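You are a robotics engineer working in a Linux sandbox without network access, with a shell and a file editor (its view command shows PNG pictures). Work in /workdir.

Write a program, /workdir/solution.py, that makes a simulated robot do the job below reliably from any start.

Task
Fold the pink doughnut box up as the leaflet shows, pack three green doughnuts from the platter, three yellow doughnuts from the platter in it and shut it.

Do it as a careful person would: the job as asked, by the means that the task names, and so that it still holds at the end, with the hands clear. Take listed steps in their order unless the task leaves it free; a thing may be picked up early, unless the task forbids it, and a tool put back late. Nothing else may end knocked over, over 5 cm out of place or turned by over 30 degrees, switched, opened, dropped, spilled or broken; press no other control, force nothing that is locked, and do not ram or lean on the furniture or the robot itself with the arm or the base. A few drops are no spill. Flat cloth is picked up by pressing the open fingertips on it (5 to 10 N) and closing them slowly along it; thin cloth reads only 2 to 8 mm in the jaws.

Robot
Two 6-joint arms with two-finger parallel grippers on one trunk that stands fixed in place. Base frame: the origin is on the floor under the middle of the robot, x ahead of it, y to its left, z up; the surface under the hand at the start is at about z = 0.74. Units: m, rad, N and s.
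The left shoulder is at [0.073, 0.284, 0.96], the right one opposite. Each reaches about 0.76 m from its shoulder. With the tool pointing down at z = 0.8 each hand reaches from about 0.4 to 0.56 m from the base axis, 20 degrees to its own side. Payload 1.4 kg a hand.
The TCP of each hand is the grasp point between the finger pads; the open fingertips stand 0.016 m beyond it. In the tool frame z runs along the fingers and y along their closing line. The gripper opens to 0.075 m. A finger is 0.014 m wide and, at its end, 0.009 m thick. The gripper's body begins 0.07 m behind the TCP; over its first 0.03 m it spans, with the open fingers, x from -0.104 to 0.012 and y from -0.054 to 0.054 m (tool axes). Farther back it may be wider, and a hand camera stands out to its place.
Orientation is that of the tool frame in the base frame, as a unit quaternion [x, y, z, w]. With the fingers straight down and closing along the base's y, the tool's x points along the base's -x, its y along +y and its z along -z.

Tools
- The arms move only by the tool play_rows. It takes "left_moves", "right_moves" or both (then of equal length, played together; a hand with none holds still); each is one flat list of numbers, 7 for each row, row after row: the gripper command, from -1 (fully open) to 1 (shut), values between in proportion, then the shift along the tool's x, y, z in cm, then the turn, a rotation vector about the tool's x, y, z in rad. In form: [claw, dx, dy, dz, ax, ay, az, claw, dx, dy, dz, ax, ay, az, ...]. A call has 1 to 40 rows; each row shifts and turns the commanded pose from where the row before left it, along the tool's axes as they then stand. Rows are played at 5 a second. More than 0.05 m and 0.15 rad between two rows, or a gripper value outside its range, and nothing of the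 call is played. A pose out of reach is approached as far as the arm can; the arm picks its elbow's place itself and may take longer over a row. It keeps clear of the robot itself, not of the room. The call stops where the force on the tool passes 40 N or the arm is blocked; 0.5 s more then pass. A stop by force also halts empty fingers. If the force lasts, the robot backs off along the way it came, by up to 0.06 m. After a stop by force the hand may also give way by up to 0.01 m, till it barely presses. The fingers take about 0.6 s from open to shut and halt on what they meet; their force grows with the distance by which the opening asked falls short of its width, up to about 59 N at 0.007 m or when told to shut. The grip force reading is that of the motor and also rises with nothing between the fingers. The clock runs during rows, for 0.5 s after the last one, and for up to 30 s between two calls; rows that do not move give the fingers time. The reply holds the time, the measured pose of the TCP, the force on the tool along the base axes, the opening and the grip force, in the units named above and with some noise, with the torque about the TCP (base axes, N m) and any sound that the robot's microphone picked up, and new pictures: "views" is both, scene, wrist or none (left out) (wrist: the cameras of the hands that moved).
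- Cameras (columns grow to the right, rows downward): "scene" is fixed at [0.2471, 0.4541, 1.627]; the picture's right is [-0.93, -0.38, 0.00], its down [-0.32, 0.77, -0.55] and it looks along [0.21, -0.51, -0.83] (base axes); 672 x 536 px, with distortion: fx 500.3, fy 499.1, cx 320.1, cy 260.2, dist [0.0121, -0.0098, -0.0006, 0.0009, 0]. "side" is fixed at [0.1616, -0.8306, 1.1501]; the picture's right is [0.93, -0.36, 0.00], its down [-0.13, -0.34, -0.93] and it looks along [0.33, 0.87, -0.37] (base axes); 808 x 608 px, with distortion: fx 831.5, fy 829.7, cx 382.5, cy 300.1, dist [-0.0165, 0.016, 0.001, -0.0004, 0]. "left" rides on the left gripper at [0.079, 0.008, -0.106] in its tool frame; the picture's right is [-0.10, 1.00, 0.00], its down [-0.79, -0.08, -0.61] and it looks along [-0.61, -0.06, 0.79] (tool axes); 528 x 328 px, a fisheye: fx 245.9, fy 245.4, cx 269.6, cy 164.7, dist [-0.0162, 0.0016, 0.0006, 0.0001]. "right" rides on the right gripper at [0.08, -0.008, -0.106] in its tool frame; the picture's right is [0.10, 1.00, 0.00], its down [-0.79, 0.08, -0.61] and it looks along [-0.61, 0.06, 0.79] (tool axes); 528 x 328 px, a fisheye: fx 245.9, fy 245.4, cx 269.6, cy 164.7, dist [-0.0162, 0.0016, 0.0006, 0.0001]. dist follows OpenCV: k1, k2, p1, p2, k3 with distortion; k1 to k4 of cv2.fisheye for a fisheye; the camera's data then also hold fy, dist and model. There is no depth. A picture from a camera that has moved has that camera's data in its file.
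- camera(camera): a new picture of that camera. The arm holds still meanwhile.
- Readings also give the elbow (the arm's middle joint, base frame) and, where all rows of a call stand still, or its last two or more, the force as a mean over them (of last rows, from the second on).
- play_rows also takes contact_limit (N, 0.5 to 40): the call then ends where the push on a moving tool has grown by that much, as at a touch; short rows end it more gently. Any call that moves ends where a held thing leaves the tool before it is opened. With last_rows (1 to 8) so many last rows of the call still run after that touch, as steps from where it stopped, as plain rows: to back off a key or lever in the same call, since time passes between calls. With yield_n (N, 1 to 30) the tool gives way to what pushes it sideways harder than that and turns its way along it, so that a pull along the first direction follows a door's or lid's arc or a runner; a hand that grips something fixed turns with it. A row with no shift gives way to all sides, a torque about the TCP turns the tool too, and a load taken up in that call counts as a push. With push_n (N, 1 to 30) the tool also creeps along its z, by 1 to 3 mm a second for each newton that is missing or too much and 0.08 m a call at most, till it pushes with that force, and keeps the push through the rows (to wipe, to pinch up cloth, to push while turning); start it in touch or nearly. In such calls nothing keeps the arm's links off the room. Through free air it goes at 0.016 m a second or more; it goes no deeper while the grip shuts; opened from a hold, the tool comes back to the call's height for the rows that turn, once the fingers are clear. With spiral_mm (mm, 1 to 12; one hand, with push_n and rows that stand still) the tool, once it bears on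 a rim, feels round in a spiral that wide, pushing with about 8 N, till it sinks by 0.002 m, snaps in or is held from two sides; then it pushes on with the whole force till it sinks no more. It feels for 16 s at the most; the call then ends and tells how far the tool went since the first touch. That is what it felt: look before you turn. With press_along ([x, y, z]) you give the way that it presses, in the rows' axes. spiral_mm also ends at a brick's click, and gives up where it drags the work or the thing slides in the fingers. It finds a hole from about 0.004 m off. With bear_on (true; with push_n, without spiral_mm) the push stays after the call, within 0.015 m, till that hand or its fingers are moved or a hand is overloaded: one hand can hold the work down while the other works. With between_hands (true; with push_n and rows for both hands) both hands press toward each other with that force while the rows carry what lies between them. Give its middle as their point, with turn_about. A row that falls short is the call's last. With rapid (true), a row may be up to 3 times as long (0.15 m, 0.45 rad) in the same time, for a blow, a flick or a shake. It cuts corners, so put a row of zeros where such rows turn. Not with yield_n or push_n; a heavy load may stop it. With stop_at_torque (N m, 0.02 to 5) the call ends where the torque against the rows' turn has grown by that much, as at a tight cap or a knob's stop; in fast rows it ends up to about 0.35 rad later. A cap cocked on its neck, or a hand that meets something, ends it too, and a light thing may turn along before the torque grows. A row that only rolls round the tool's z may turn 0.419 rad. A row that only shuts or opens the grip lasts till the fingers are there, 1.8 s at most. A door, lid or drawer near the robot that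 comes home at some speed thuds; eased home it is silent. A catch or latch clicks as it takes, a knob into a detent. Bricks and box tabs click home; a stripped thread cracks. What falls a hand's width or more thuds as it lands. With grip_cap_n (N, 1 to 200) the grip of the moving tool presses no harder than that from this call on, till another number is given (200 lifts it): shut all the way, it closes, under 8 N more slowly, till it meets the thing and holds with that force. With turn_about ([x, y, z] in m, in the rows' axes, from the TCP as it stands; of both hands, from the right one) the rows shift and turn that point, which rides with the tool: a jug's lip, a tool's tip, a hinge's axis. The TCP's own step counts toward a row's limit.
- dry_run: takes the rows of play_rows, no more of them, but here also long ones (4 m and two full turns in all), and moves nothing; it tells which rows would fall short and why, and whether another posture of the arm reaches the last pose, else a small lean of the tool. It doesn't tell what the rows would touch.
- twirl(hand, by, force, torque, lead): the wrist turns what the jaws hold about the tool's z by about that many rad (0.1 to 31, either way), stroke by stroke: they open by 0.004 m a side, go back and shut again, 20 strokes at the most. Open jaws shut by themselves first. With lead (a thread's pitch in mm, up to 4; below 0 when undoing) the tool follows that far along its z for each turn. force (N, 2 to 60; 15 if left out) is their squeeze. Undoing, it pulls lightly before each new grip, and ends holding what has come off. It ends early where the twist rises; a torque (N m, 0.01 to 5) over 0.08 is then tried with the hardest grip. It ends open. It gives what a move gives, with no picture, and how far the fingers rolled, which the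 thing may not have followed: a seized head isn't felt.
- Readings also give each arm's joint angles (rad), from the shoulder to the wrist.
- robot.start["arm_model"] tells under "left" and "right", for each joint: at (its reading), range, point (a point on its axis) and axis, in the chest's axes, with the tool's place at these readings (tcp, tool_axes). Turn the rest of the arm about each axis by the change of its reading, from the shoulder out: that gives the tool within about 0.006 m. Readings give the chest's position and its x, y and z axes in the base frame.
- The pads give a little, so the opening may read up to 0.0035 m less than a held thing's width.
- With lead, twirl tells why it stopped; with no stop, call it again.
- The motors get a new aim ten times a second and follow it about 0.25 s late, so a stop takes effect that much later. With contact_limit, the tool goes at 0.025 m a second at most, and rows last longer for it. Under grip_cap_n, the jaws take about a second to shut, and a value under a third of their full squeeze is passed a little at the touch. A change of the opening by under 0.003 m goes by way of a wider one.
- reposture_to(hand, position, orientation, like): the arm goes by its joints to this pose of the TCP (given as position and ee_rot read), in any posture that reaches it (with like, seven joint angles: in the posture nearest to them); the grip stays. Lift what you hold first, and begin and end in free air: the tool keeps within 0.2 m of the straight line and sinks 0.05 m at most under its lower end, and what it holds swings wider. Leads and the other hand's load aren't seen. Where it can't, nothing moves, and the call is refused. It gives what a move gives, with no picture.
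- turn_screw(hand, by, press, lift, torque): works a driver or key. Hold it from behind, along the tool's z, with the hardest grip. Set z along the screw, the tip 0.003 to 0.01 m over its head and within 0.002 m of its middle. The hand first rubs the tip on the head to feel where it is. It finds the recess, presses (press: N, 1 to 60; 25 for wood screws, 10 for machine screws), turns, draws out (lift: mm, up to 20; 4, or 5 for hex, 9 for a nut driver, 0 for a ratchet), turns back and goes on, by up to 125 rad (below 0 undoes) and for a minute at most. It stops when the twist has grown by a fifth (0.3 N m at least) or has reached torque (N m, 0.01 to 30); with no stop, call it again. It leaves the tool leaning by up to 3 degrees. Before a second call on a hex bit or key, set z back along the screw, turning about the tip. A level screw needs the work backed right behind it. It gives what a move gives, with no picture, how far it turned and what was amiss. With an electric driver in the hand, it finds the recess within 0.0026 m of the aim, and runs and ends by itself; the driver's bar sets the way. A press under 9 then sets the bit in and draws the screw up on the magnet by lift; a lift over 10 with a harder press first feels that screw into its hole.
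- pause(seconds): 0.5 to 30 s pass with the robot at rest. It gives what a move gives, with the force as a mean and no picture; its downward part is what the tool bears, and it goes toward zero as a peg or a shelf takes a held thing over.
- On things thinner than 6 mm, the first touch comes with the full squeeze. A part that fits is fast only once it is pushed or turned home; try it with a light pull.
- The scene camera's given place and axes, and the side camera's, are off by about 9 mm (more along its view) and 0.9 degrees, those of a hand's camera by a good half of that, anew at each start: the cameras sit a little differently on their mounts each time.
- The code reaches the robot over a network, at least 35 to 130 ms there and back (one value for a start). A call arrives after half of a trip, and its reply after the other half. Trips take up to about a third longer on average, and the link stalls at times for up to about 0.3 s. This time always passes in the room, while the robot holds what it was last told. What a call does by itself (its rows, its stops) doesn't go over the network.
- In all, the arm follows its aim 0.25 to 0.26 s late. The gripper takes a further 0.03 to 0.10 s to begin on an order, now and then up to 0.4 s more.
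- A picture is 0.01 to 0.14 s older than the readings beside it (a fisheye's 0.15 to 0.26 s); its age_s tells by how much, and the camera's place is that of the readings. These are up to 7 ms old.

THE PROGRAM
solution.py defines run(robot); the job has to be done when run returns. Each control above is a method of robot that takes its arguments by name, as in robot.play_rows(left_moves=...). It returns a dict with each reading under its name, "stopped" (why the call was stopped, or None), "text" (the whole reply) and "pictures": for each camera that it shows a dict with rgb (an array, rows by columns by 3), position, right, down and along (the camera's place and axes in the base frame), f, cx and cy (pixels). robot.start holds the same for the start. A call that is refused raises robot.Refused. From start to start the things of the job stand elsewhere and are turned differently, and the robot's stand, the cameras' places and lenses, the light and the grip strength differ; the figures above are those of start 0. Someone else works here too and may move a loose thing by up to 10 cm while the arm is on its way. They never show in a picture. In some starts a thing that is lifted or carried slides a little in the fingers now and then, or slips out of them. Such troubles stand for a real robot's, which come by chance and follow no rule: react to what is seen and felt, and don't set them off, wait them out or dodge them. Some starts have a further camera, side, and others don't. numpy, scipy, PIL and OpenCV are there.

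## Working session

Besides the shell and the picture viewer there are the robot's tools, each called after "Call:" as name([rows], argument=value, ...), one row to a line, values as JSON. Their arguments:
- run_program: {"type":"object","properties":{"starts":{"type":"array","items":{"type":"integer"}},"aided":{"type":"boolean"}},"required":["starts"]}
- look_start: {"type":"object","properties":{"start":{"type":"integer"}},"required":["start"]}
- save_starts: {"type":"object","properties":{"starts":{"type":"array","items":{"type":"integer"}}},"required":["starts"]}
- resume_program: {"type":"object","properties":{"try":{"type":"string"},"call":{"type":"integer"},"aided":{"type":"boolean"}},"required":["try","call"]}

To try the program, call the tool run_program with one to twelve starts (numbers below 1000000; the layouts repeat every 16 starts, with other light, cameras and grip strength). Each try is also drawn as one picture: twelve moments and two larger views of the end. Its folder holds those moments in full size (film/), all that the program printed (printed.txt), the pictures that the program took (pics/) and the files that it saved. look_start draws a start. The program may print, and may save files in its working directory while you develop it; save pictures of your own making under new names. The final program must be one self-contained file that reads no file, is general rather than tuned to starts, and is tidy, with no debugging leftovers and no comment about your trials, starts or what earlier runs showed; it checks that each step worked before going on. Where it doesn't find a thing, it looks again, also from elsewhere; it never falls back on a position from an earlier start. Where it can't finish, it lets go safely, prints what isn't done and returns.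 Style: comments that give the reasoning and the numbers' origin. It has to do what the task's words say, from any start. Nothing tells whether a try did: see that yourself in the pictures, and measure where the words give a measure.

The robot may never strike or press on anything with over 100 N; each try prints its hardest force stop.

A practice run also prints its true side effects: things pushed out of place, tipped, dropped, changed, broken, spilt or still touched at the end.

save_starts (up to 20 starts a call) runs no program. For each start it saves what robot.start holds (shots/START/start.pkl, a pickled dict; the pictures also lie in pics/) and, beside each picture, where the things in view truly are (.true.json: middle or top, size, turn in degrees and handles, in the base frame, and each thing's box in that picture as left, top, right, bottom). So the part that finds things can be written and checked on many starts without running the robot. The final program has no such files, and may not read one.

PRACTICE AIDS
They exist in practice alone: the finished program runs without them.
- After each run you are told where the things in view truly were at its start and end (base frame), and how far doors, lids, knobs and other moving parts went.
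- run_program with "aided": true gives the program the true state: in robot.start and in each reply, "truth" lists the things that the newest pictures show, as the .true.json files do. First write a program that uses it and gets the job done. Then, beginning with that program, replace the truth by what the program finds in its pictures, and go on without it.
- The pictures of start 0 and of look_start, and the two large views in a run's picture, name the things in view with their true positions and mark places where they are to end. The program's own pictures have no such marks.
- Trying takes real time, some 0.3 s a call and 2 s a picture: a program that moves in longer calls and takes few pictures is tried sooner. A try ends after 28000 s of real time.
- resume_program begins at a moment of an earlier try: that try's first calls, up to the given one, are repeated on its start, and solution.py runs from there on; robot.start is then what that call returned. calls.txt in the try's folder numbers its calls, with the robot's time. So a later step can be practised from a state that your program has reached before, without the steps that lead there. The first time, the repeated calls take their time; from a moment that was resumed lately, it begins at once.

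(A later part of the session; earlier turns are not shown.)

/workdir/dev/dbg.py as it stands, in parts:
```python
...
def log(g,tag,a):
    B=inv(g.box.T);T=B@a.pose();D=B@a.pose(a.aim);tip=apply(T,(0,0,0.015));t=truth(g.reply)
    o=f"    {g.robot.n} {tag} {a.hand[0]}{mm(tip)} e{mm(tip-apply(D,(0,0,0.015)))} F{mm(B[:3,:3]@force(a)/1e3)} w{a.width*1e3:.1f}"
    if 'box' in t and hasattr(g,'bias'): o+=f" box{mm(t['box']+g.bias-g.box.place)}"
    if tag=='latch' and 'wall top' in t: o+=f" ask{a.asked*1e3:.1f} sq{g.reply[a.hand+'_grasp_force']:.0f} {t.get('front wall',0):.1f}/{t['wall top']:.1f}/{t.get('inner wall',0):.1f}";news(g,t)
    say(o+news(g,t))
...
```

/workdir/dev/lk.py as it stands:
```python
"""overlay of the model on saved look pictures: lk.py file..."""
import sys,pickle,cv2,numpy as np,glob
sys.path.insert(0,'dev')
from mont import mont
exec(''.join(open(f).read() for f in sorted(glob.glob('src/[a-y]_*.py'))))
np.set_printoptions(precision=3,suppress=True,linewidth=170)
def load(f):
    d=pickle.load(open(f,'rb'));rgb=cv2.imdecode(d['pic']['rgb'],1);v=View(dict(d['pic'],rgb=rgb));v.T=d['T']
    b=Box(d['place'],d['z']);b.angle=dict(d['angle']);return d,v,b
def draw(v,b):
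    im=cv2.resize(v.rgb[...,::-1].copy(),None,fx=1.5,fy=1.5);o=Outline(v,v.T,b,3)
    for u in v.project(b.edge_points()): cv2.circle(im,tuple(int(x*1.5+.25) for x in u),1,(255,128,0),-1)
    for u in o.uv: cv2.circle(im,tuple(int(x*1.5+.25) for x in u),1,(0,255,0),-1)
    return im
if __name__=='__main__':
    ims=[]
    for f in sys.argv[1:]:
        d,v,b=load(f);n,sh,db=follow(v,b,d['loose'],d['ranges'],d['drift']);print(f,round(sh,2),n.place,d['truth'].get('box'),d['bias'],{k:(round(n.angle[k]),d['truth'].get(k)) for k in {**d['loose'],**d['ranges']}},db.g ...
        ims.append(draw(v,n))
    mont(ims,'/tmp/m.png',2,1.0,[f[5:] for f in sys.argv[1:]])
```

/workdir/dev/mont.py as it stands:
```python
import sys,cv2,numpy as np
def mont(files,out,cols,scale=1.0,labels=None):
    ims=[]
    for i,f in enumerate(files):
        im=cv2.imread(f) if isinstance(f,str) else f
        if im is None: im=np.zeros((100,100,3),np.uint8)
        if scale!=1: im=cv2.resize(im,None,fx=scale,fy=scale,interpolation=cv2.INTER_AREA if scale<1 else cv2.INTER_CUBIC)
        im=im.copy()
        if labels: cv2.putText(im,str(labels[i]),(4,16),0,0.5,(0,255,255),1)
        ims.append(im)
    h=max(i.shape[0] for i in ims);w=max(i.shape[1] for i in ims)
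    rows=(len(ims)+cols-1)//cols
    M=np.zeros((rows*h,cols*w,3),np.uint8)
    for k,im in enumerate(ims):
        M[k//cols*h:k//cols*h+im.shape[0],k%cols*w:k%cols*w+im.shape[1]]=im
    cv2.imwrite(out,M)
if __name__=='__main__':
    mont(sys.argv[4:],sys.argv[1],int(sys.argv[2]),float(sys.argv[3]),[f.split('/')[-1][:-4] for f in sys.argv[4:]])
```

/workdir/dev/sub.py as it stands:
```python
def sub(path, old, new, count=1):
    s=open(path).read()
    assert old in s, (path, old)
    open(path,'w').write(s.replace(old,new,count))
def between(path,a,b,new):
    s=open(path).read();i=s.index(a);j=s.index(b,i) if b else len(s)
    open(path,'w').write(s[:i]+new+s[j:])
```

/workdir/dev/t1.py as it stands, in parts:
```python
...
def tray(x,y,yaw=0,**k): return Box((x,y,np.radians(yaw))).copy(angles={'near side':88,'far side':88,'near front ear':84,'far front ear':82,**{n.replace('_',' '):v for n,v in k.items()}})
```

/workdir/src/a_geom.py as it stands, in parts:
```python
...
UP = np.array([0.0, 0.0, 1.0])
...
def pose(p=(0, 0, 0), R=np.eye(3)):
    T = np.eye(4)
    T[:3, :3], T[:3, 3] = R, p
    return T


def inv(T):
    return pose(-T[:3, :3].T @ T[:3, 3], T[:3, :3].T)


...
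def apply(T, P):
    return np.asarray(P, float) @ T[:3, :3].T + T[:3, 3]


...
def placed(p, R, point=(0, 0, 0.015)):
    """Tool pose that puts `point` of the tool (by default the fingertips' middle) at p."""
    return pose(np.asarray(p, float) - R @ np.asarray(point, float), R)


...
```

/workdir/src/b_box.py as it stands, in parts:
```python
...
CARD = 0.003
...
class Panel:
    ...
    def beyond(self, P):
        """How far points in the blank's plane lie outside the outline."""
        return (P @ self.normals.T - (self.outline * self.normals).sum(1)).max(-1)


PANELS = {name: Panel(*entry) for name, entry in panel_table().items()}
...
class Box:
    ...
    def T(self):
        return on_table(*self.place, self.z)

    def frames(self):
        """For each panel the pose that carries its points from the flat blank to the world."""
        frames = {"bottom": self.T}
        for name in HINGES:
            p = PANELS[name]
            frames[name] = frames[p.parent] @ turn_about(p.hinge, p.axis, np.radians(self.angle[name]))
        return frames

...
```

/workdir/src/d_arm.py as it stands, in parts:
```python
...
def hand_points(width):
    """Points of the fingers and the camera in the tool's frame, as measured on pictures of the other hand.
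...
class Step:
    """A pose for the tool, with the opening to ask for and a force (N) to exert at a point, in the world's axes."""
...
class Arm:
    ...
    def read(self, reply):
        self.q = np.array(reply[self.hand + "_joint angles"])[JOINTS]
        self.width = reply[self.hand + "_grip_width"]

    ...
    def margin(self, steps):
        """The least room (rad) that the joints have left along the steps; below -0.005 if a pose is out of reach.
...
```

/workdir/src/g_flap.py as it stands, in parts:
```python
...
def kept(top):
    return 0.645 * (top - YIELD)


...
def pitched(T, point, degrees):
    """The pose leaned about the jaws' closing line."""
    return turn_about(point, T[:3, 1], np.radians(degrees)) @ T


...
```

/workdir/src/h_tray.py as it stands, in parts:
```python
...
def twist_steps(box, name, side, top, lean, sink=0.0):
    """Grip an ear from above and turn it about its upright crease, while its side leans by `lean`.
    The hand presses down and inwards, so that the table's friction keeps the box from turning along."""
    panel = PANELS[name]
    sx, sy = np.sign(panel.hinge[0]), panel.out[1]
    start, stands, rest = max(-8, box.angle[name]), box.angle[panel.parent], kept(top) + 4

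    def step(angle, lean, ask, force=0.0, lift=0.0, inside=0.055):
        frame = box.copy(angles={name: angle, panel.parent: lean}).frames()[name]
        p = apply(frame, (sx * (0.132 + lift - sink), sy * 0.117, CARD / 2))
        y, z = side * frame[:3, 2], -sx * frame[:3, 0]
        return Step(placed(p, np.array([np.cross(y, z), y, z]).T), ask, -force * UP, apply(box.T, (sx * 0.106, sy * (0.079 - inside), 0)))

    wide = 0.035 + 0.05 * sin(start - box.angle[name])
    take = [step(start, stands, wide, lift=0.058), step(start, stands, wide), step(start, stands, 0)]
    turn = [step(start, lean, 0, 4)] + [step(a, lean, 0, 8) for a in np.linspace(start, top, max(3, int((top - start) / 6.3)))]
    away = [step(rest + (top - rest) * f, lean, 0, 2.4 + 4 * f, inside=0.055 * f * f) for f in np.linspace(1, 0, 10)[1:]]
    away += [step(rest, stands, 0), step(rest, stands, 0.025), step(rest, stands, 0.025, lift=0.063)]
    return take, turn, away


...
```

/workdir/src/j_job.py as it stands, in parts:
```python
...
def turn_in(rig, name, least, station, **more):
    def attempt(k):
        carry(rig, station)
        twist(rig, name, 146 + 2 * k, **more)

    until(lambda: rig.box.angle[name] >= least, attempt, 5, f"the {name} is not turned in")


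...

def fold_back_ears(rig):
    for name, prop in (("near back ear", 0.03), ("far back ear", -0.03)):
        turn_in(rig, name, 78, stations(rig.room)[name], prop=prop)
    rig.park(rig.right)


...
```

```bash
cd /workdir; python3 dev/lk.py runs/093_start257/look{188,195,232,235,239,303}.pkl
```

```text
runs/093_start257/look188.pkl 0.59 [0.385 0.257 0.051] [0.392 0.259 0.052] [-0.007 -0.006 -0.006] {'far wing': (83, 86.2), 'far back ear': (81, 78.9), 'near wing': (85, 84.5), 'near back ear': (90, 82.7), 'lid flap': (6, 17.2)} None
runs/093_start257/look195.pkl 0.61 [0.387 0.244 0.05 ] [0.394 0.247 0.052] [-0.007 -0.006 -0.006] {'lid flap': (14, 24.4), 'far wing': (85, 86.2), 'far back ear': (81, 78.9), 'near wing': (85, 84.5), 'near back ear': (89, 82.6)} None
runs/093_start257/look232.pkl 0.83 [ 0.37   0.155 -0.001] [0.379 0.16  0.   ] [-0.007 -0.006 -0.006] {'lid flap': (77, 75.2), 'far wing': (88, None), 'far back ear': (79, None), 'near wing': (101, None), 'near back ear': (84, 82.1)} None
runs/093_start257/look235.pkl 0.72 [0.372 0.16  0.001] [0.379 0.165 0.017] [-0.007 -0.006 -0.006] {'back wall': (17, 9.2), 'lid flap': (80, 75.4), 'far wing': (89, None), 'far back ear': (80, None), 'near wing': (101, None), 'near back ear': (85, 83.3)} None
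runs/093_start257/look239.pkl 0.65 [0.371 0.161 0.017] [0.379 0.165 0.017] [-0.007 -0.006 -0.006] {'back wall': (46, 29.0), 'lid flap': (79, 75.3), 'far wing': (90, None), 'far back ear': (80, None), 'near wing': (101, None), 'near back ear': (85, 83.4)} None
runs/093_start257/look303.pkl 0.86 [0.371 0.156 0.048] [0.381 0.163 0.035] [-0.007 -0.006 -0.006] {'back wall': (41, None), 'lid flap': (87, 75.3), 'far wing': (91, None), 'far back ear': (79, None), 'near wing': (90, None), 'near back ear': (81, None)} None
```

View /tmp/m.png

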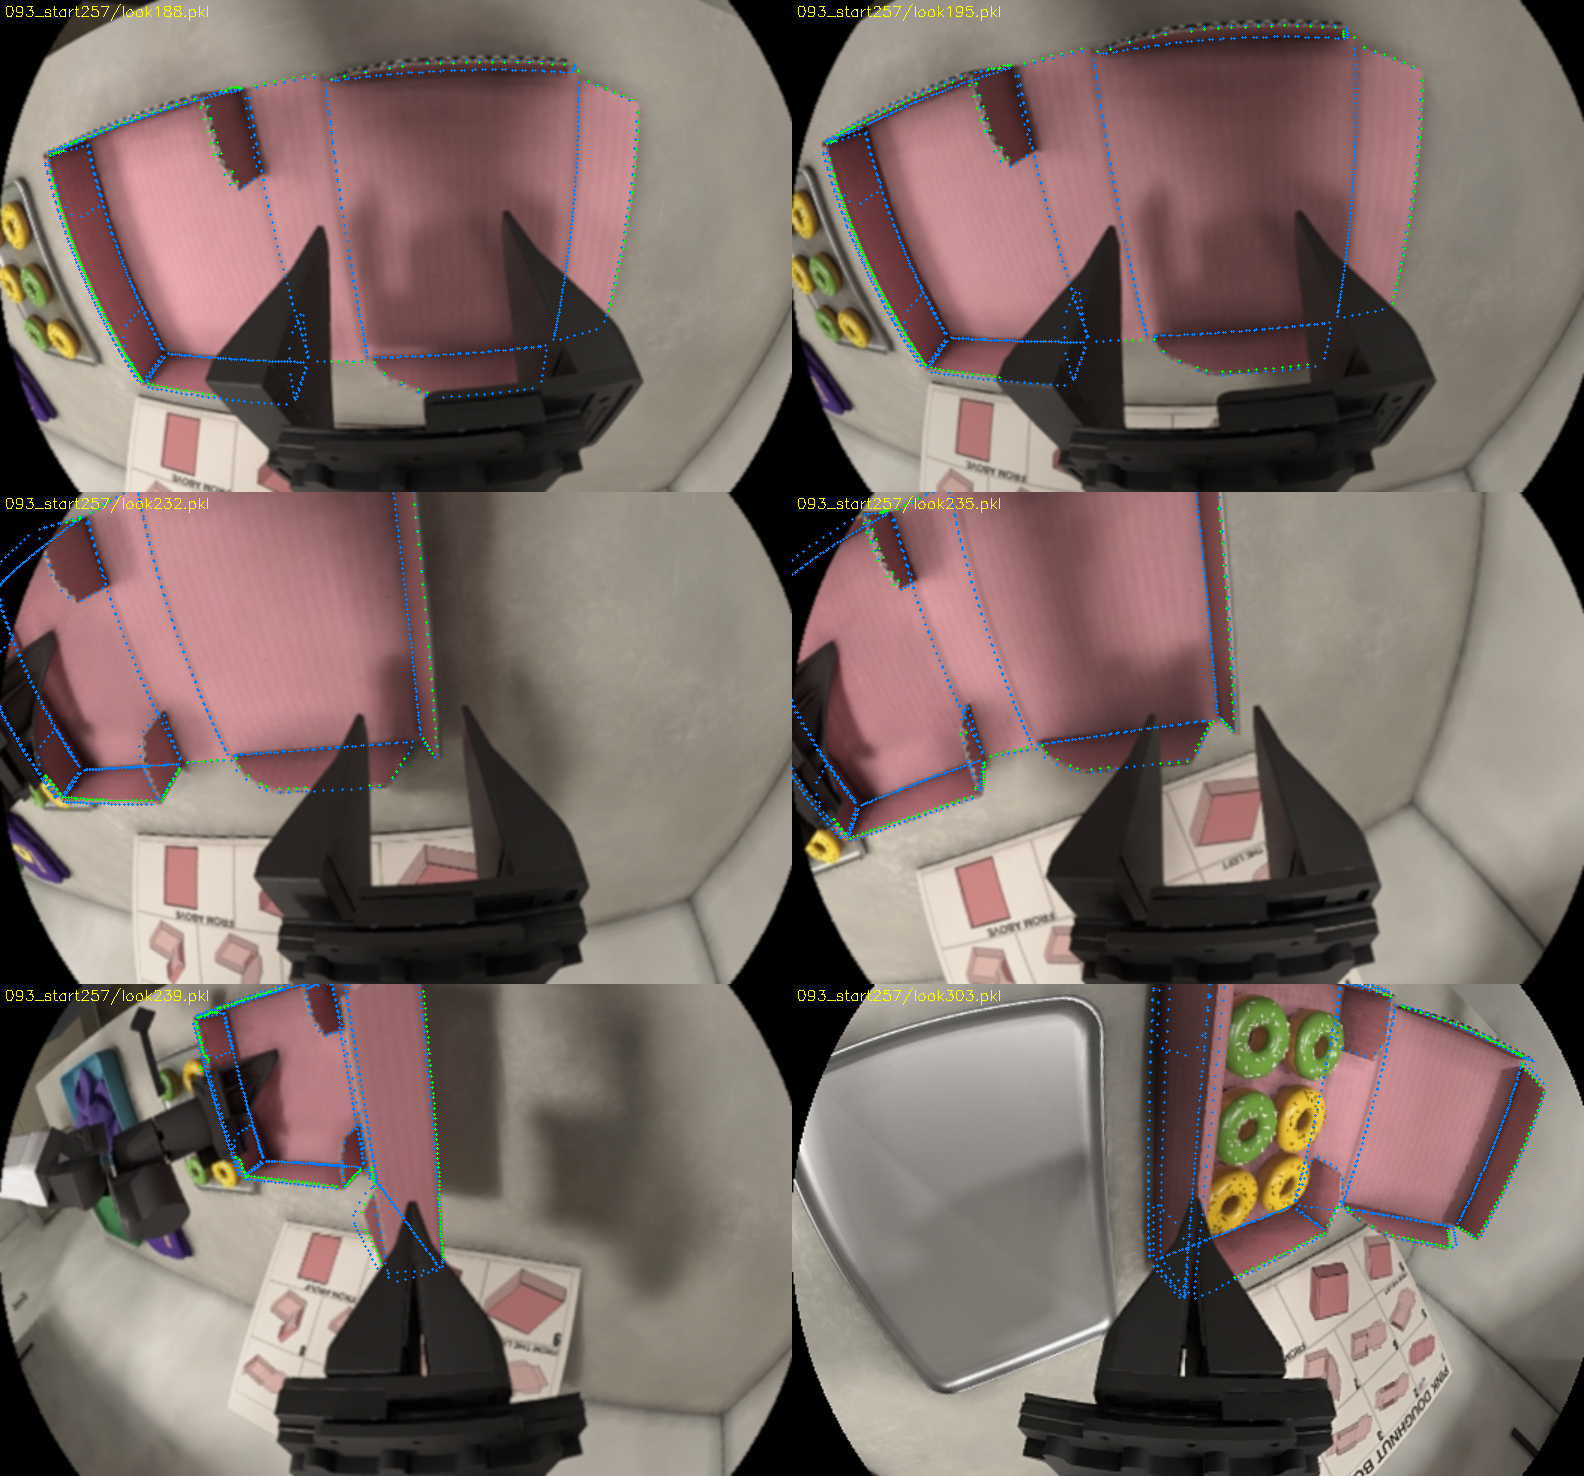

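```bash
cd /workdir; for d in runs/08[5-7]* runs/09[0-3]*; do if grep -q "raise_back" $d/log.txt 2>/dev/null; then echo -n "$d: "; awk '/DONE 6/{f=1;next} /DONE 7/{f=0} f' $d/log.txt | grep -v "gap\|carry" | sed 's/  */ /g; s/at\[[^]]*\]//; s/stopped in row/STOP/; s/the force on the tool.*//' | cut -c1-60 | tr '\n' '|' | cut -c1-230; echo " shuts: $(grep -c ' shut ' $d/log.txt)"; fi; done
```

```text
runs/085_start114:  look 174 0.75 bw19/14| 170 lift_back  bw=14| look 178 0.62 bw45/36| 174 raise_back  bw=36|
 shuts: 1
runs/085_start118:  look 272 0.78 bw18/14| 268 lift_back  bw=14| look 276 0.61 bw45/40| 272 raise_back  bw=40|
 shuts: 1
runs/085_start120:  TXT 176 STOP 7 (right hand): | 177 lift_back l[27,283,19] e[0,0,-1] F[0,0,0] w2.0 box[0,-2| 174 lift_back  lf=77| 186 lift_back  bw=15| look 194 0.65 bw44/41| 190 raise_back  bw=41|
 shuts: 2
runs/085_start123:  TXT 194 STOP 7 (right hand): | 195 lift_back l[27,284,18] e[0,0,0] F[0,0,0] w1.8 box[0,-2,| 192 lift_back  lf=76| 204 lift_back  bw=16| 208 raise_back  nbe=85 bw=42|
 shuts: 1
runs/085_start125:  204 lift_back  bw=14| look 212 0.60 bw44/40| 208 raise_back  bw=40|
 shuts: 0
runs/085_start126:  238 lift_back  bw=16| look 246 0.68 bw44/42| 242 raise_back  bw=42|
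 shuts: 2
runs/085_start127:  look 210 0.49| look 212 0.48| look 214 0.51| look 217 0.47| look 225 0.78 bw17/14| 221 lift_back  bw=14 lid=5| look 229 0.62 bw45/40| 225 raise_back  bw=40|
 shuts: 1
runs/086_start128:  look 219 0.61 off[6,3,-19]| look 227 0.76 off[6,6,-12]| look 230 0.77 off[5,4,-2]| 226 lift_back  bw=16| look 234 0.67 off[5,7,-8] bw45/42| 230 raise_back  nbe=86 bw=42|
 shuts: 0
runs/086_start135:  look 203 0.76 off[5,-4,5]| look 206 0.74 off[6,2,8]| look 211 0.73 bw18/15| 207 lift_back  bw=15| look 215 0.61 bw45/40| 211 raise_back  bw=40|
 shuts: 9
runs/086_start138:  199 lift_back  bw=15| look 207 0.67 bw46/41| 203 raise_back  bw=41|
 shuts: 9
runs/086_start142:  200 lift_back  bw=16| 204 raise_back  bw=42|
 shuts: 9
runs/086_start143:  look 168 0.65 off[-4,-4,-2]| 174 lift_back  bw=16| look 182 0.68 bw45/41| 178 raise_back  bw=41|
 shuts: 9
runs/086_start148:  TXT 187 STOP 7 (right hand): | 188 lift_back l[26,282,17] e[1,-1,0] F[0,0,0] w2.0 box[2,-1| 185 lift_back  lf=76| look 201 0.75 bw19/14| 197 lift_back  bw=14| look 205 0.57 bw45/36| 201 raise_back  bw=36|
 shuts: 9
runs/086_start152:  TXT 223 STOP 7 (right hand): | 224 lift_back l[26,283,19] e[0,1,0] F[0,0,0] w1.4 box[-1,-1| 221 lift_back  lf=76| look 237 0.76 bw18/15| 233 lift_back  bw=15| look 241 0.64 bw44/40| 237 raise_back  ns=89 nbe=85 bw=40|
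 shuts: 9
runs/086_start153:  look 170 0.73 fw95/89| look 175 0.78 bw19/15| 171 lift_back  bw=15| look 179 0.66 bw45/40| 175 raise_back  bw=40|
 shuts: 9
runs/086_start156:  look 179 0.71 fw92/85| 180 lift_back  bw=16| look 188 0.60 bw45/42| 184 raise_back  bw=42|
 shuts: 9
runs/086_start157:  look 173 0.71 fw94/87| 174 lift_back  bw=15| look 182 0.73 bw45/41| 178 raise_back  bw=41|
 shuts: 9
runs/087_start160:  look 182 0.63 off[6,3,0]| look 189 0.78 off[5,5,-4]| look 192 0.79 off[5,4,-13]| 188 lift_back  bw=16| look 196 0.66 off[3,7,-19]| 192 raise_back  bw=42|
 shuts: 1
runs/087_start161:  look 189 0.76 bw17/13| 185 lift_back  bw=13| look 193 0.75 bw57/38| 189 raise_back  bw=38|
 shuts: 1
runs/087_start162:  look 167 0.78 bw18/14| 163 lift_back  bw=14| look 171 0.63 bw45/39| 167 raise_back  bw=39|
 shuts: 1
runs/087_start163:  look 182 0.76 bw19/14| 178 lift_back  bw=14| look 186 0.58 bw45/37| 182 raise_back  bw=37|
 shuts: 1
runs/087_start165:  TXT 199 STOP 7 (right hand): | 200 lift_back l[27,283,17] e[0,0,0] F[0,0,0] w2.0 box[0,-1,| 197 lift_back  lf=76| TXT 211 STOP 7 (right hand): | 212 lift_back l[27,284,17] e[0,0,0] F[0,0,0] w1.9 box[0,-1,| 209 lift_back  lf=76| l
 shuts: 1
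runs/087_start166:  209 lift_back  bw=15| look 217 0.59 bw45/41| 213 raise_back  bw=41|
 shuts: 1
runs/087_start175:  look 198 0.56| look 201 0.52| look 208 0.76 bw19/14| 204 lift_back  bw=14| look 212 0.61 bw45/38| 208 raise_back  bw=38|
 shuts: 1
runs/087_start191:  look 204 0.56| look 207 0.58| 210 lift_back  bw=17| 214 raise_back  bw=42|
 shuts: 1
runs/090_start164:  look 177 0.74 bw18/14| 173 lift_back  bw=14| look 181 0.62 bw46/40| 177 raise_back  bw=40|
 shuts: 1
runs/090_start167:  look 186 0.77 bw18/15| 182 lift_back  bw=15| look 190 0.62 bw45/40| 186 raise_back  bw=40|
 shuts: 1
runs/090_start168:  look 197 0.74 bw17/14| 193 lift_back  bw=14| look 201 0.63 bw45/40| 197 raise_back  bw=40|
 shuts: 0
runs/090_start169:  look 174 0.71 fw90/83| 175 lift_back  bw=17| 179 raise_back  bw=42|
 shuts: 1
runs/090_start170:  218 lift_back  bw=16| look 226 0.67 bw45/42| 222 raise_back  bw=42|
 shuts: 1
runs/090_start172:  look 176 0.75 fw93/87| look 181 0.73 bw17/14| 177 lift_back  bw=14| look 185 0.56 bw44/38| 181 raise_back  bw=38|
 shuts: 1
runs/090_start173:  look 177 0.75 bw18/14| 173 lift_back  bw=14| look 181 0.61 bw45/39| 177 raise_back  bw=39|
 shuts: 1
runs/090_start179:  look 199 0.80 bw18/15| 195 lift_back  bw=15| look 203 0.67 off[-2,6,-16] bw45/40| 199 raise_back  bw=40|
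 shuts: 1
runs/090_start187:  203 lift_back  bw=16| 207 raise_back  nbe=85 bw=42|
 shuts: 1
runs/090_start192:  look 233 0.48 off[4,5,-30]| look 234 0.91 off[6,4,6]| look 243 0.78 off[6,5,-7]| look 246 0.79 off[6,4,-15] bw18/15| 242 lift_back  bw=15| look 250 0.63 off[5,6,2] bw45/40| 246 raise_back  bw=40|
 shuts: 4
runs/090_start203:  189 lift_back  bw=16| 193 raise_back  bw=42|
 shuts: 1
runs/090_start208:  look 215 0.48 off[7,4,-17]| look 216 0.87 off[7,3,3]| look 217 0.52 off[7,2,-3]| look 220 0.52| look 224 0.79 off[6,5,1]| look 227 0.78 off[7,4,-8] bw19/14| 223 lift_back  bw=14| look 231 0.60 off[4,5,-14] bw45/39| 227 raise_back
 shuts: 4
runs/091_start177:  TXT 224 STOP 7 (right hand): | 225 lift_back l[27,283,19] e[0,0,0] F[0,0,0] w2.0 box[1,-3,| 222 lift_back  lf=75| look 238 0.74 bw18/13| 234 lift_back  bw=13| look 242 0.76 bw57/38| 238 raise_back  nbe=84 bw=38|
 shuts: 1
runs/091_start180:  look 196 0.76 bw19/14| 192 lift_back  bw=14| look 200 0.63 bw45/38| 196 raise_back  bw=38|
 shuts: 1
runs/091_start196:  TXT 206 STOP 7 (right hand): | 207 lift_back l[26,283,16] e[0,0,0] F[0,0,0] w1.8 box[1,0,-| 204 lift_back  lf=75| look 220 0.73 bw18/14| 216 lift_back  bw=14| look 224 0.63 bw45/40| 220 raise_back  bw=40|
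 shuts: 1
runs/091_start200:  look 197 0.67 fbe87/79| look 200 0.64 fbe86/79 nbe90/84| look 202 0.77 fw93/86| look 204 0.82 nbe90/84| 203 lift_back  bw=16| look 211 0.61 bw44/42| 207 raise_back  bw=42|
 shuts: 4
runs/091_start202:  196 lift_back  bw=16| look 204 0.68 bw45/42| 200 raise_back  bw=42|
 shuts: 1
runs/091_start206:  225 lift_back  bw=16| look 233 0.65 bw45/42| 229 raise_back  bw=42|
 shuts: 1
runs/091_start207:  look 206 0.75 bw19/13| 202 lift_back  bw=13| look 210 0.58 bw45/36| 206 raise_back  bw=36|
 shuts: 1
runs/091_start240:  look 196 0.57| look 203 0.76 off[6,6,-5]| 202 lift_back  bw=17| look 210 0.69 off[3,6,-5]| 206 raise_back  bw=42|
 shuts: 1
runs/093_start181:  look 221 0.73 bw18/15| 217 lift_back  bw=15| look 225 0.66 bw45/40| 221 raise_back  bw=40|
 shuts: 1
runs/093_start184:  246 lift_back  bw=15| look 254 0.71 bw44/41| 250 raise_back  bw=41|
 shuts: 1
runs/093_start200:  look 223 0.66 fbe86/79| look 228 0.72 fw92/86| look 230 0.81 nbe88/82| TXT 231 STOP 7 (right hand): | 232 lift_back l[27,283,19] e[0,0,0] F[0,0,0] w1.5 box[1,-2,| look 235 0.76 nbe89/82| 229 lift_back  lf=75| look 242 0.81 nbe89/
 shuts: 1
runs/093_start217:  look 210 0.79 bw19/14| 206 lift_back  bw=14| look 214 0.66 bw45/38| 210 raise_back  bw=38|
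 shuts: 1
runs/093_start224:  look 228 0.56 off[6,4,-2]| look 235 0.75 off[6,6,-5]| look 238 0.79 off[6,3,-15] bw19/14| 234 lift_back  bw=14| look 242 0.57 off[5,6,-6] bw46/39| 238 raise_back  bw=39|
 shuts: 1
runs/093_start255:  look 237 0.55| look 240 0.54| look 247 0.74 bw20/14| 243 lift_back  bw=14| look 251 0.64 bw45/37| 247 raise_back  bw=37|
 shuts: 1
runs/093_start257:  TXT 221 STOP 7 (right hand): | 222 lift_back l[28,283,17] e[0,0,0] F[0,0,0] w2.1 box[1,-2,| 219 lift_back  lf=75| look 235 0.72 bw17/9| 231 lift_back  bw=9| look 239 0.65 bw46/29| 235 raise_back  bw=29|
 shuts: 4
runs/093_start261:  look 195 0.78 bw17/14| 191 lift_back  bw=14| look 199 0.59 bw45/40| 195 raise_back  bw=40|
 shuts: 1
```

```bash
cd /workdir; cat > /tmp/a.py <<'E'
import glob,re,pickle,numpy as np
rows=[]
for d in sorted(glob.glob('runs/08[5-7]*')+glob.glob('runs/09[0-3]*')):
    try: L=open(d+'/log.txt').read()
    except: continue
    m=re.findall(r'(\d+) lift_back  at',L);r=re.findall(r'(\d+) raise_back',L)
    if not r: continue
    a,b=int(m[-1]),int(r[0]);T={}
    out=[]
    looks=sorted(glob.glob(d+'/look*.pkl'))
    for f in looks:
        n=int(f[-7:-4]);p=pickle.load(open(f,'rb'));t=p['truth'];T.update(t)
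        if n==a+1: pre=dict(T);T.pop('lid',None);est=p['place']-p['bias']
        if n==b: mid=dict(T);T.pop('lid',None)
        if n==b+4: post=dict(T);break
    g=lambda t,k:t.get(k,np.nan)
    print(d[5:],'ears %.0f %.0f sides %.0f %.0f lf %.0f'%tuple(g(pre,k) for k in('near back ear','far back ear','near side','far side','lid flap')),'slid',((mid['box']-pre['box'])*1e3).round(),'bw %.1f lid %.1f'%(g(mid,'back wall'),g(mid,'lid')),'slid',((post['box']-mid['box'])*1e3).round(),'bw %.1f lid %.1f'%(g(post,'back wall'),g(post,'lid')))
E
python3 /tmp/a.py | sed 's/\. / /g; s/  */ /g'
```

```text
085_start114 ears 83 79 sides 90 90 lf 76 slid [1 7 0.] bw 13.6 lid nan slid [0 0 0.] bw 36.2 lid nan
085_start118 ears 84 79 sides 89 91 lf 76 slid [1 4 0.] bw 14.3 lid nan slid [0 0 0.] bw 40.2 lid nan
085_start120 ears 83 80 sides 90 90 lf 77 slid [0 4 0.] bw 15.1 lid nan slid [0 0 0.] bw 41.2 lid nan
085_start123 ears 82 80 sides 90 90 lf 76 slid [0 5 0.] bw 16.0 lid nan slid [0 0 0.] bw 42.1 lid nan
085_start125 ears 84 80 sides 90 90 lf 77 slid [ 0 5 -17.] bw 14.4 lid nan slid [0 0 0.] bw 40.4 lid nan
085_start126 ears 84 80 sides 90 90 lf 76 slid [ 1 4 -17.] bw 15.9 lid nan slid [0 0 0.] bw 41.7 lid nan
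085_start127 ears 83 79 sides 90 90 lf 76 slid [1 4 0.] bw 14.3 lid 4.9 slid [0 1 0.] bw 40.3 lid nan
086_start128 ears 83 80 sides 90 90 lf 76 slid [ 1 3 -17.] bw 16.0 lid nan slid [0 0 0.] bw 41.9 lid nan
086_start135 ears 84 79 sides 90 90 lf 76 slid [2 9 0.] bw 14.8 lid nan slid [0 0 0.] bw 40.1 lid nan
086_start138 ears 84 79 sides 89 90 lf 75 slid [1 5 0.] bw 15.3 lid nan slid [0 0 0.] bw 41.4 lid nan
086_start142 ears 84 80 sides 90 90 lf 75 slid [0 4 0.] bw 16.1 lid nan slid [0 0 0.] bw 41.9 lid nan
086_start143 ears 83 80 sides 90 90 lf 75 slid [1 4 0.] bw 15.6 lid nan slid [0 0 0.] bw 41.4 lid nan
086_start148 ears 83 79 sides 89 90 lf 76 slid [ 1 6 17.] bw 13.5 lid nan slid [ 0 1 -17.] bw 36.5 lid nan
086_start152 ears 82 79 sides 90 90 lf 76 slid [0 6 0.] bw 15.0 lid nan slid [0 0 0.] bw 40.0 lid nan
086_start153 ears 84 79 sides 90 90 lf 75 slid [2 4 0.] bw 14.9 lid nan slid [0 0 0.] bw 39.5 lid nan
086_start156 ears 84 80 sides 90 90 lf 75 slid [1 6 0.] bw 16.3 lid nan slid [0 0 0.] bw 41.7 lid nan
086_start157 ears 84 79 sides 90 90 lf 75 slid [1 5 0.] bw 14.9 lid nan slid [0 0 0.] bw 40.8 lid nan
087_start160 ears 84 80 sides 90 90 lf 75 slid [1 4 0.] bw 16.3 lid nan slid [0 1 0.] bw 42.0 lid nan
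087_start161 ears 82 79 sides 90 90 lf 76 slid [ 0 5 17.] bw 12.9 lid nan slid [0 0 0.] bw 38.3 lid nan
087_start162 ears 84 79 sides 89 90 lf 75 slid [1 7 0.] bw 13.6 lid nan slid [0 0 0.] bw 38.7 lid nan
087_start163 ears 84 79 sides 90 90 lf 75 slid [ 0 5 17.] bw 14.0 lid nan slid [0 0 0.] bw 37.2 lid nan
087_start165 ears 84 79 sides 89 90 lf 76 slid [0 4 0.] bw 14.7 lid nan slid [0 0 0.] bw 40.3 lid nan
087_start166 ears 84 80 sides 90 91 lf 76 slid [0 5 0.] bw 15.2 lid nan slid [0 0 0.] bw 40.9 lid nan
087_start175 ears 83 79 sides 90 90 lf 76 slid [1 5 0.] bw 13.8 lid nan slid [0 0 0.] bw 38.0 lid nan
087_start191 ears 84 81 sides 90 90 lf 75 slid [2 8 0.] bw 17.0 lid nan slid [0 0 0.] bw 41.8 lid nan
090_start164 ears 84 79 sides 89 90 lf 75 slid [ 1 6 17.] bw 14.2 lid nan slid [0 0 0.] bw 39.8 lid nan
090_start167 ears 83 79 sides 89 90 lf 75 slid [ 1 9 17.] bw 14.8 lid nan slid [0 0 0.] bw 40.0 lid nan
090_start168 ears 84 79 sides 90 90 lf 76 slid [ 0 5 17.] bw 14.1 lid nan slid [0 0 0.] bw 40.1 lid nan
090_start169 ears 84 80 sides 89 90 lf 76 slid [0 5 0.] bw 17.1 lid nan slid [0 0 0.] bw 41.9 lid nan
090_start170 ears 83 80 sides 89 90 lf 75 slid [1 4 0.] bw 15.9 lid nan slid [0 0 0.] bw 41.5 lid nan
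090_start172 ears 84 79 sides 90 90 lf 76 slid [1 6 0.] bw 13.6 lid nan slid [0 0 0.] bw 38.4 lid nan
090_start173 ears 84 79 sides 90 90 lf 75 slid [0 4 0.] bw 13.6 lid nan slid [0 0 0.] bw 38.9 lid nan
090_start179 ears 83 79 sides 90 90 lf 75 slid [-1 4 17.] bw 15.0 lid nan slid [0 0 0.] bw 40.5 lid nan
090_start187 ears 82 80 sides 89 90 lf 75 slid [1 5 0.] bw 16.2 lid nan slid [0 0 0.] bw 41.9 lid nan
090_start192 ears 83 79 sides 90 90 lf 75 slid [1 3 0.] bw 14.7 lid nan slid [ 0 1 -17.] bw 40.4 lid nan
090_start203 ears 83 80 sides 89 91 lf 75 slid [0 5 0.] bw 16.5 lid nan slid [0 0 0.] bw 41.6 lid nan
090_start208 ears 83 79 sides 90 90 lf 76 slid [1 4 0.] bw 13.8 lid nan slid [0 1 0.] bw 38.7 lid nan
091_start177 ears 82 79 sides 90 90 lf 75 slid [0 4 0.] bw 12.8 lid nan slid [0 1 0.] bw 38.4 lid nan
091_start180 ears 83 79 sides 90 90 lf 75 slid [ 1 6 17.] bw 13.6 lid nan slid [0 0 0.] bw 37.8 lid nan
091_start196 ears 84 79 sides 89 90 lf 75 slid [0 6 0.] bw 14.5 lid nan slid [0 0 0.] bw 39.9 lid nan
091_start200 ears 84 79 sides 89 90 lf 76 slid [0 5 0.] bw 15.7 lid nan slid [0 0 0.] bw 41.5 lid nan
091_start202 ears 83 80 sides 90 90 lf 75 slid [1 5 0.] bw 16.3 lid nan slid [0 0 0.] bw 42.0 lid nan
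091_start206 ears 84 80 sides 90 90 lf 75 slid [0 4 0.] bw 15.8 lid nan slid [0 0 0.] bw 42.2 lid nan
091_start207 ears 83 79 sides 90 90 lf 75 slid [ 2 5 -17.] bw 13.2 lid nan slid [0 0 0.] bw 36.0 lid nan
091_start240 ears 83 80 sides 90 90 lf 75 slid [2 4 0.] bw 17.3 lid nan slid [ 0 0 -17.] bw 41.8 lid nan
093_start181 ears 84 79 sides 90 90 lf 75 slid [1 4 0.] bw 14.7 lid nan slid [0 0 0.] bw 39.7 lid nan
093_start184 ears 82 80 sides 90 90 lf 75 slid [1 7 0.] bw 15.3 lid nan slid [0 0 0.] bw 40.9 lid nan
093_start200 ears 82 79 sides 89 91 lf 75 slid [0 6 0.] bw 15.7 lid nan slid [0 0 0.] bw 42.0 lid nan
093_start217 ears 83 79 sides 89 90 lf 75 slid [ 1 4 -17.] bw 14.1 lid nan slid [0 0 0.] bw 38.3 lid nan
093_start224 ears 84 79 sides 90 90 lf 75 slid [1 4 0.] bw 13.8 lid nan slid [ 0 0 -17.] bw 38.6 lid nan
093_start255 ears 83 79 sides 90 90 lf 75 slid [ 1 4 -17.] bw 13.5 lid nan slid [0 0 0.] bw 37.3 lid nan
093_start257 ears 82 78 sides 89 90 lf 75 slid [ 0 5 17.] bw 9.2 lid nan slid [0 0 0.] bw 29.0 lid nan
093_start261 ears 83 79 sides 89 90 lf 75 slid [0 5 0.] bw 14.0 lid nan slid [0 0 0.] bw 39.7 lid nan
```

```bash
cd /workdir; cat dev/t1.py | head -30; for d in runs/093_start*; do awk '/DONE 4/{f=1;next} /DONE 5/{f=0} f' $d/log.txt | grep -v gap | tr '\n' '|' | sed 's/  */ /g' | cut -c1-260; echo; done
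```

```text
import sys,runpy,pickle,numpy as np
S=runpy.run_path('/workdir/solution.py');G=S['run'].__globals__;globals().update({k:v for k,v in G.items() if not k.startswith('__')})
st=pickle.load(open('/workdir/shots/0/start.pkl','rb'));L=Arm('left',st);R=Arm('right',st)
def tray(x,y,yaw=0,**k): return Box((x,y,np.radians(yaw))).copy(angles={'near side':88,'far side':88,'near front ear':84,'far front ear':82,**{n.replace('_',' '):v for n,v in k.items()}})
 114 carry at[406,167,0]| 118 twist nbe>84 at[402,168,-5] nbe=85| 126 twist fbe>80 at[402,164,7] fbe=80|

 look 124 0.46| 123 carry at[407,194,3]| 129 twist nbe>83 at[402,191,-33] nbe=84 ns=90| look 139 0.74 off[-3,5,11]| 137 twist fbe>80 at[398,189,-31] fbe=81|

 look 112 0.57 off[1,7,12]| look 115 0.69 off[1,6,14]| 111 carry at[406,197,-7]| look 117 0.81 off[-7,-2,25]| 115 twist nbe>83 at[401,186,-57] nbe=83| look 124 0.59| 123 carry at[406,203,5]| look 128 0.57| 127 twist fbe>80 at[406,193,32] fbe=80|

 103 carry at[406,167,-4] fs=90| 107 twist nbe>83 at[401,167,-31] nbe=84| look 117 0.87 off[-3,3,32]| 115 twist fbe>80 at[400,162,-4] fbe=80 fs=89|

 look 124 0.75 off[6,3,-10]| 123 carry at[437,168,-3]| look 128 0.88 off[7,4,0]| look 134 0.78 off[6,4,-6]| 127 twist nbe>85 at[432,171,-1] nbe=85 ns=90| 135 carry at[403,169,4]| look 141 0.72 off[1,6,14]| look 146 0.80 off[6,2,-5]| 139 twist fbe>81 at[388,196

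 119 carry at[428,169,-7]| 123 twist nbe>85 at[423,172,-13] nbe=85| look 132 0.58| look 135 0.54| 131 carry at[406,171,-11]| 135 twist fbe>81 at[409,168,9] fbe=80|

 103 carry at[405,169,5]| look 109 0.93 off[-6,0,13]| 107 twist nbe>83 at[399,169,-35] nbe=84| 115 twist fbe>79 at[396,163,-6] fbe=80|

 102 carry at[407,169,-6] fs=90| 106 twist nbe>84 at[402,168,-19] nbe=84| 114 twist fbe>80 at[401,165,0] fbe=80|
```

```bash
cd /workdir; cat > /tmp/b.py <<'E'
import sys;sys.path.insert(0,'dev')
from t1 import *
np.set_printoptions(precision=3,suppress=True,linewidth=170)
for name,places in (('near back ear',[(0.405,0.17)]),('far back ear',[(0.405,0.17),(0.392,0.17),(0.405,0.2),(0.38,0.17),(0.36,0.17),(0.38,0.22)]),('far front ear',[(0.365,0.29)])):
  for x,y in places:
    b=tray(x,y,far_front_ear=90,near_front_ear=90,far_side=90,near_side=90);b.angle[name]=-5
    for side in (1,-1):
        o=[]
        for top in (140,146,152,158):
            take,turn,away=twist_steps(b,name,side,top,88)
            m=L.margin(take[1:2]+turn[::-5][::-1])
            P=apply(turn[-1].T,hand_points(0.003))
            sidep=PANELS[PANELS[name].parent];loc=apply(inv(b.frames()[PANELS[name].parent]),P)
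            cl=np.hypot(np.maximum(sidep.beyond(loc),0),loc[:,2]-CARD/2).min()-CARD/2
            ins=(sidep.beyond(loc)<0);cl=(loc[ins,2]-CARD).min() if ins.any() else 1
            o.append(f'{top}: m{m:.3f} cl{cl*1e3:.1f}')
        print(name,x,y,side,o)
E
python3 /tmp/b.py
```

```text
near back ear 0.405 0.17 1 ['140: m-0.189 cl-2.3', '146: m-0.195 cl-4.1', '152: m-0.199 cl-5.9', '158: m-0.204 cl-7.7']
near back ear 0.405 0.17 -1 ['140: m0.250 cl6.8', '146: m0.250 cl3.4', '152: m0.250 cl-0.1', '158: m0.250 cl-3.6']
far back ear 0.405 0.17 1 ['140: m-0.327 cl6.8', '146: m-0.339 cl3.4', '152: m-0.352 cl-0.1', '158: m-0.364 cl-3.6']
far back ear 0.405 0.17 -1 ['140: m0.250 cl-2.3', '146: m0.250 cl-4.1', '152: m0.250 cl-5.9', '158: m0.250 cl-7.7']
far back ear 0.392 0.17 1 ['140: m-0.325 cl6.8', '146: m-0.336 cl3.4', '152: m-0.347 cl-0.1', '158: m-0.357 cl-3.6']
far back ear 0.392 0.17 -1 ['140: m0.250 cl-2.3', '146: m0.250 cl-4.1', '152: m0.250 cl-5.9', '158: m0.250 cl-7.7']
far back ear 0.405 0.2 1 ['140: m-0.319 cl6.8', '146: m-0.331 cl3.4', '152: m-0.343 cl-0.1', '158: m-0.355 cl-3.6']
far back ear 0.405 0.2 -1 ['140: m0.250 cl-2.3', '146: m0.250 cl-4.1', '152: m0.250 cl-5.9', '158: m0.250 cl-7.7']
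far back ear 0.38 0.17 1 ['140: m-0.324 cl6.8', '146: m-0.333 cl3.4', '152: m-0.343 cl-0.1', '158: m-0.349 cl-3.6']
far back ear 0.38 0.17 -1 ['140: m0.250 cl-2.3', '146: m0.250 cl-4.1', '152: m0.250 cl-5.9', '158: m0.250 cl-7.7']
far back ear 0.36 0.17 1 ['140: m-0.320 cl6.8', '146: m-0.329 cl3.4', '152: m-0.336 cl-0.1', '158: m-0.343 cl-3.6']
far back ear 0.36 0.17 -1 ['140: m0.250 cl-2.3', '146: m0.250 cl-4.1', '152: m0.250 cl-5.9', '158: m0.250 cl-7.7']
far back ear 0.38 0.22 1 ['140: m-0.309 cl6.8', '146: m-0.322 cl3.4', '152: m-0.332 cl-0.1', '158: m-0.341 cl-3.6']
far back ear 0.38 0.22 -1 ['140: m0.250 cl-2.3', '146: m0.250 cl-4.1', '152: m0.250 cl-5.9', '158: m0.250 cl-7.7']
far front ear 0.365 0.29 1 ['140: m0.203 cl-2.3', '146: m0.203 cl-4.1', '152: m0.203 cl-5.9', '158: m0.203 cl-7.7']
far front ear 0.365 0.29 -1 ['140: m-0.276 cl6.8', '146: m-0.292 cl3.4', '152: m-0.307 cl-0.1', '158: m-0.322 cl-3.6']
```

```bash
cd /workdir; cat > /tmp/b.py <<'E'
import sys;sys.path.insert(0,'dev')
from t1 import *
np.set_printoptions(precision=3,suppress=True,linewidth=170)
name='far back ear'
for x,y in [(0.405,0.17),(0.392,0.17),(0.405,0.2)]:
    b=tray(x,y,far_front_ear=90,near_front_ear=90,far_side=90,near_side=90);b.angle[name]=-5
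    for pitch,shift in ((0,0.007),(10,0.004),(15,0.004),(20,0.004),(20,0),(-15,0.004)):
        o=[]
        for top in (146,150):
            take,turn,away=twist_steps(b,name,-1,top,88)
            f=lambda s:Step(pitched(s.T@pose((shift,0,0)),apply(s.T,(shift,0,0.015)),pitch))
            take,turn=[f(s) for s in take],[f(s) for s in turn]
            m=L.margin(take[1:2]+turn[::-5][::-1])
            P=apply(turn[-1].T,hand_points(0.003))
            sidep=PANELS[PANELS[name].parent];loc=apply(inv(b.frames()[PANELS[name].parent]),P)
            ins=(sidep.beyond(loc)<0.002);cl=(loc[ins,2]-CARD).min() if ins.any() else 1
            o.append(f'{top}: m{m:.3f} cl{cl*1e3:.1f}')
        print(x,y,pitch,shift,o, 'cam z',apply(turn[0].T,(0.1,0,-0.09))[2].round(3))
E
python3 /tmp/b.py
```

```text
0.405 0.17 0 0.007 ['146: m0.250 cl-1.9', '150: m0.250 cl-3.4'] cam z 0.869
0.405 0.17 10 0.004 ['146: m0.206 cl-7.9', '150: m0.203 cl-8.7'] cam z 0.885
0.405 0.17 15 0.004 ['146: m-0.003 cl-11.2', '150: m-0.003 cl-11.7'] cam z 0.891
0.405 0.17 20 0.004 ['146: m-0.018 cl-14.6', '150: m-0.018 cl-14.7'] cam z 0.897
0.405 0.17 20 0 ['146: m-0.020 cl-14.5', '150: m-0.020 cl-14.6'] cam z 0.897
0.405 0.17 -15 0.004 ['146: m0.250 cl2.9', '150: m0.250 cl0.9'] cam z 0.839
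0.392 0.17 0 0.007 ['146: m0.250 cl-1.9', '150: m0.250 cl-3.4'] cam z 0.869
0.392 0.17 10 0.004 ['146: m0.250 cl-7.9', '150: m0.250 cl-8.7'] cam z 0.885
0.392 0.17 15 0.004 ['146: m0.088 cl-11.2', '150: m0.085 cl-11.7'] cam z 0.891
0.392 0.17 20 0.004 ['146: m-0.010 cl-14.6', '150: m-0.011 cl-14.7'] cam z 0.897
0.392 0.17 20 0 ['146: m-0.013 cl-14.5', '150: m-0.013 cl-14.6'] cam z 0.897
0.392 0.17 -15 0.004 ['146: m0.250 cl2.9', '150: m0.250 cl0.9'] cam z 0.839
0.405 0.2 0 0.007 ['146: m0.250 cl-1.9', '150: m0.250 cl-3.4'] cam z 0.869
0.405 0.2 10 0.004 ['146: m0.224 cl-7.9', '150: m0.219 cl-8.7'] cam z 0.885
0.405 0.2 15 0.004 ['146: m-0.001 cl-11.2', '150: m-0.002 cl-11.7'] cam z 0.891
0.405 0.2 20 0.004 ['146: m-0.016 cl-14.6', '150: m-0.017 cl-14.7'] cam z 0.897
0.405 0.2 20 0 ['146: m-0.018 cl-14.5', '150: m-0.019 cl-14.6'] cam z 0.897
0.405 0.2 -15 0.004 ['146: m0.250 cl2.9', '150: m0.250 cl0.9'] cam z 0.839
```

```bash
cd /workdir; python3 - <<'E'
import sys;sys.path.insert(0,'dev')
from sub import *
sub('src/h_tray.py','''    start, stands, rest = max(-8, box.angle[name]), box.angle[panel.parent], kept(top) + 4
''','''    start, stands, rest = max(-8, box.angle[name]), box.angle[panel.parent], kept(top) + 4
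    # On the far back ear the fingers' fin points to the crease, and would meet the side at 137 degrees: lean it away.
    pitch, along = (-15, 0.121) if name == "far back ear" else (0, 0.117)
''')
sub('src/h_tray.py','''sy * 0.117, CARD / 2))
        y, z = side * frame[:3, 2], -sx * frame[:3, 0]
        return Step(placed(p, np.array([np.cross(y, z), y, z]).T), ask, -force * UP, apply(box.T, (sx * 0.106, sy * (0.079 - inside), 0)))
''','''sy * along, CARD / 2))
        y, z = side * frame[:3, 2], -sx * frame[:3, 0]
        T = pitched(placed(p, np.array([np.cross(y, z), y, z]).T), p, pitch)
        return Step(T, ask, -force * UP, apply(box.T, (sx * 0.106, sy * (0.079 - inside), 0)))
''')
sub('src/j_job.py','''def fold_back_ears(rig):
    for name, prop in (("near back ear", 0.03), ("far back ear", -0.03)):
        turn_in(rig, name, 78,''','''def fold_back_ears(rig):
    """Below 80 degrees an ear's foot stands so far out on the back wall that it wedges it."""
    for name, prop in (("near back ear", 0.03), ("far back ear", -0.03)):
        turn_in(rig, name, 81,''')
E
grep -h "TXT" runs/09[0-3]*/log.txt | grep -v heard | sed 's/TXT [0-9]*//; s/[0-9]\+/N/g' | sort | uniq -c | sort -rn | head -20; for d in runs/08[5-7]* runs/09[0-3]*; do grep -A1 "TXT.*stopped in row.*force" $d/log.txt | grep -v "^--" | tr '\n' ' ' | sed 's/TXT/\nTXT/g; s/the force on the tool passed its l[a-z]*//g' | sed 's/  */ /g' | cut -c1-90; done | grep . | awk '{print $6,$7,$10,$11}' | sort | uniq -c | sort -rn | head -30
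```

```text
     67    stopped in row N (right hand): the held thing left the tool; the 
     21    left hand out of reach, approached as far as the arm can: row N (row N: the arm would meet the robot's body; short by N.N m and N.N rad)
     19    stopped in row N (left hand): the force on the tool passed its li
     13    stopped in row N (right hand): the force on the tool passed its l
     10    stopped in row N (left hand): the held thing left the tool; the c
      4    stopped in row N (right hand): the held thing left the tool; the
      3    stopped in row N (left hand): the held thing left the tool; the 
      1    stopped in row N (left hand): the force on the tool passed its l
      1    right hand out of reach, approached as far as the arm can: row N (row N: joint N at its end (N is at the shoulder); short by N.N m and N.N rad)
      1    left hand out of reach, approached as far as the arm can: row N (row N: joint N at its end (N is at the shoulder); short by N.N m and N.N rad)
     38    
      3 7 (right lift_back l[27,283,19]
      2 7 (left pinch l[-128,-4,5]
      1 9 (right latch r[0,-77,10]
      1 8 (right latch r[0,-81,8]
      1 8 (right latch r[-4,-84,6]
      1 7 (right lift_back l[28,283,17]
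      1 7 (right lift_back l[27,284,18]
      1 7 (right lift_back l[27,284,17]
      1 7 (right lift_back l[27,283,17]
      1 7 (right lift_back l[26,283,19]
      1 7 (right lift_back l[26,283,16]
      1 7 (right lift_back l[26,282,17]
      1 7 (left pinch l[124,1,4]
      1 7 (left pinch l[-131,19,3]
      1 7 (left pinch l[-131,1,5]
      1 7 (left pinch l[-129,3,4]
      1 7 (left pinch l[-129,2,5]
      1 7 (left pinch l[-129,-3,5]
      1 7 (left pinch l[-129,-2,5]
      1 7 (left pinch l[-128,-2,6]
      1 7 (left pinch l[-127,20,6]
      1 7 (left pinch l[-126,6,6]
      1 7 (left pinch l[-122,217,5]
      1 7 (left pinch l[-122,215,6]
      1 7 (left pinch l[-121,217,5]
      1 7 (left pinch l[-121,216,6]
      1 7 (left pinch l[-121,216,4]
      1 7 (left pinch l[-120,218,4]
      1 7 (left pinch l[-120,217,5]grep: runs/092_start181/log.txt: No such file or directory
```

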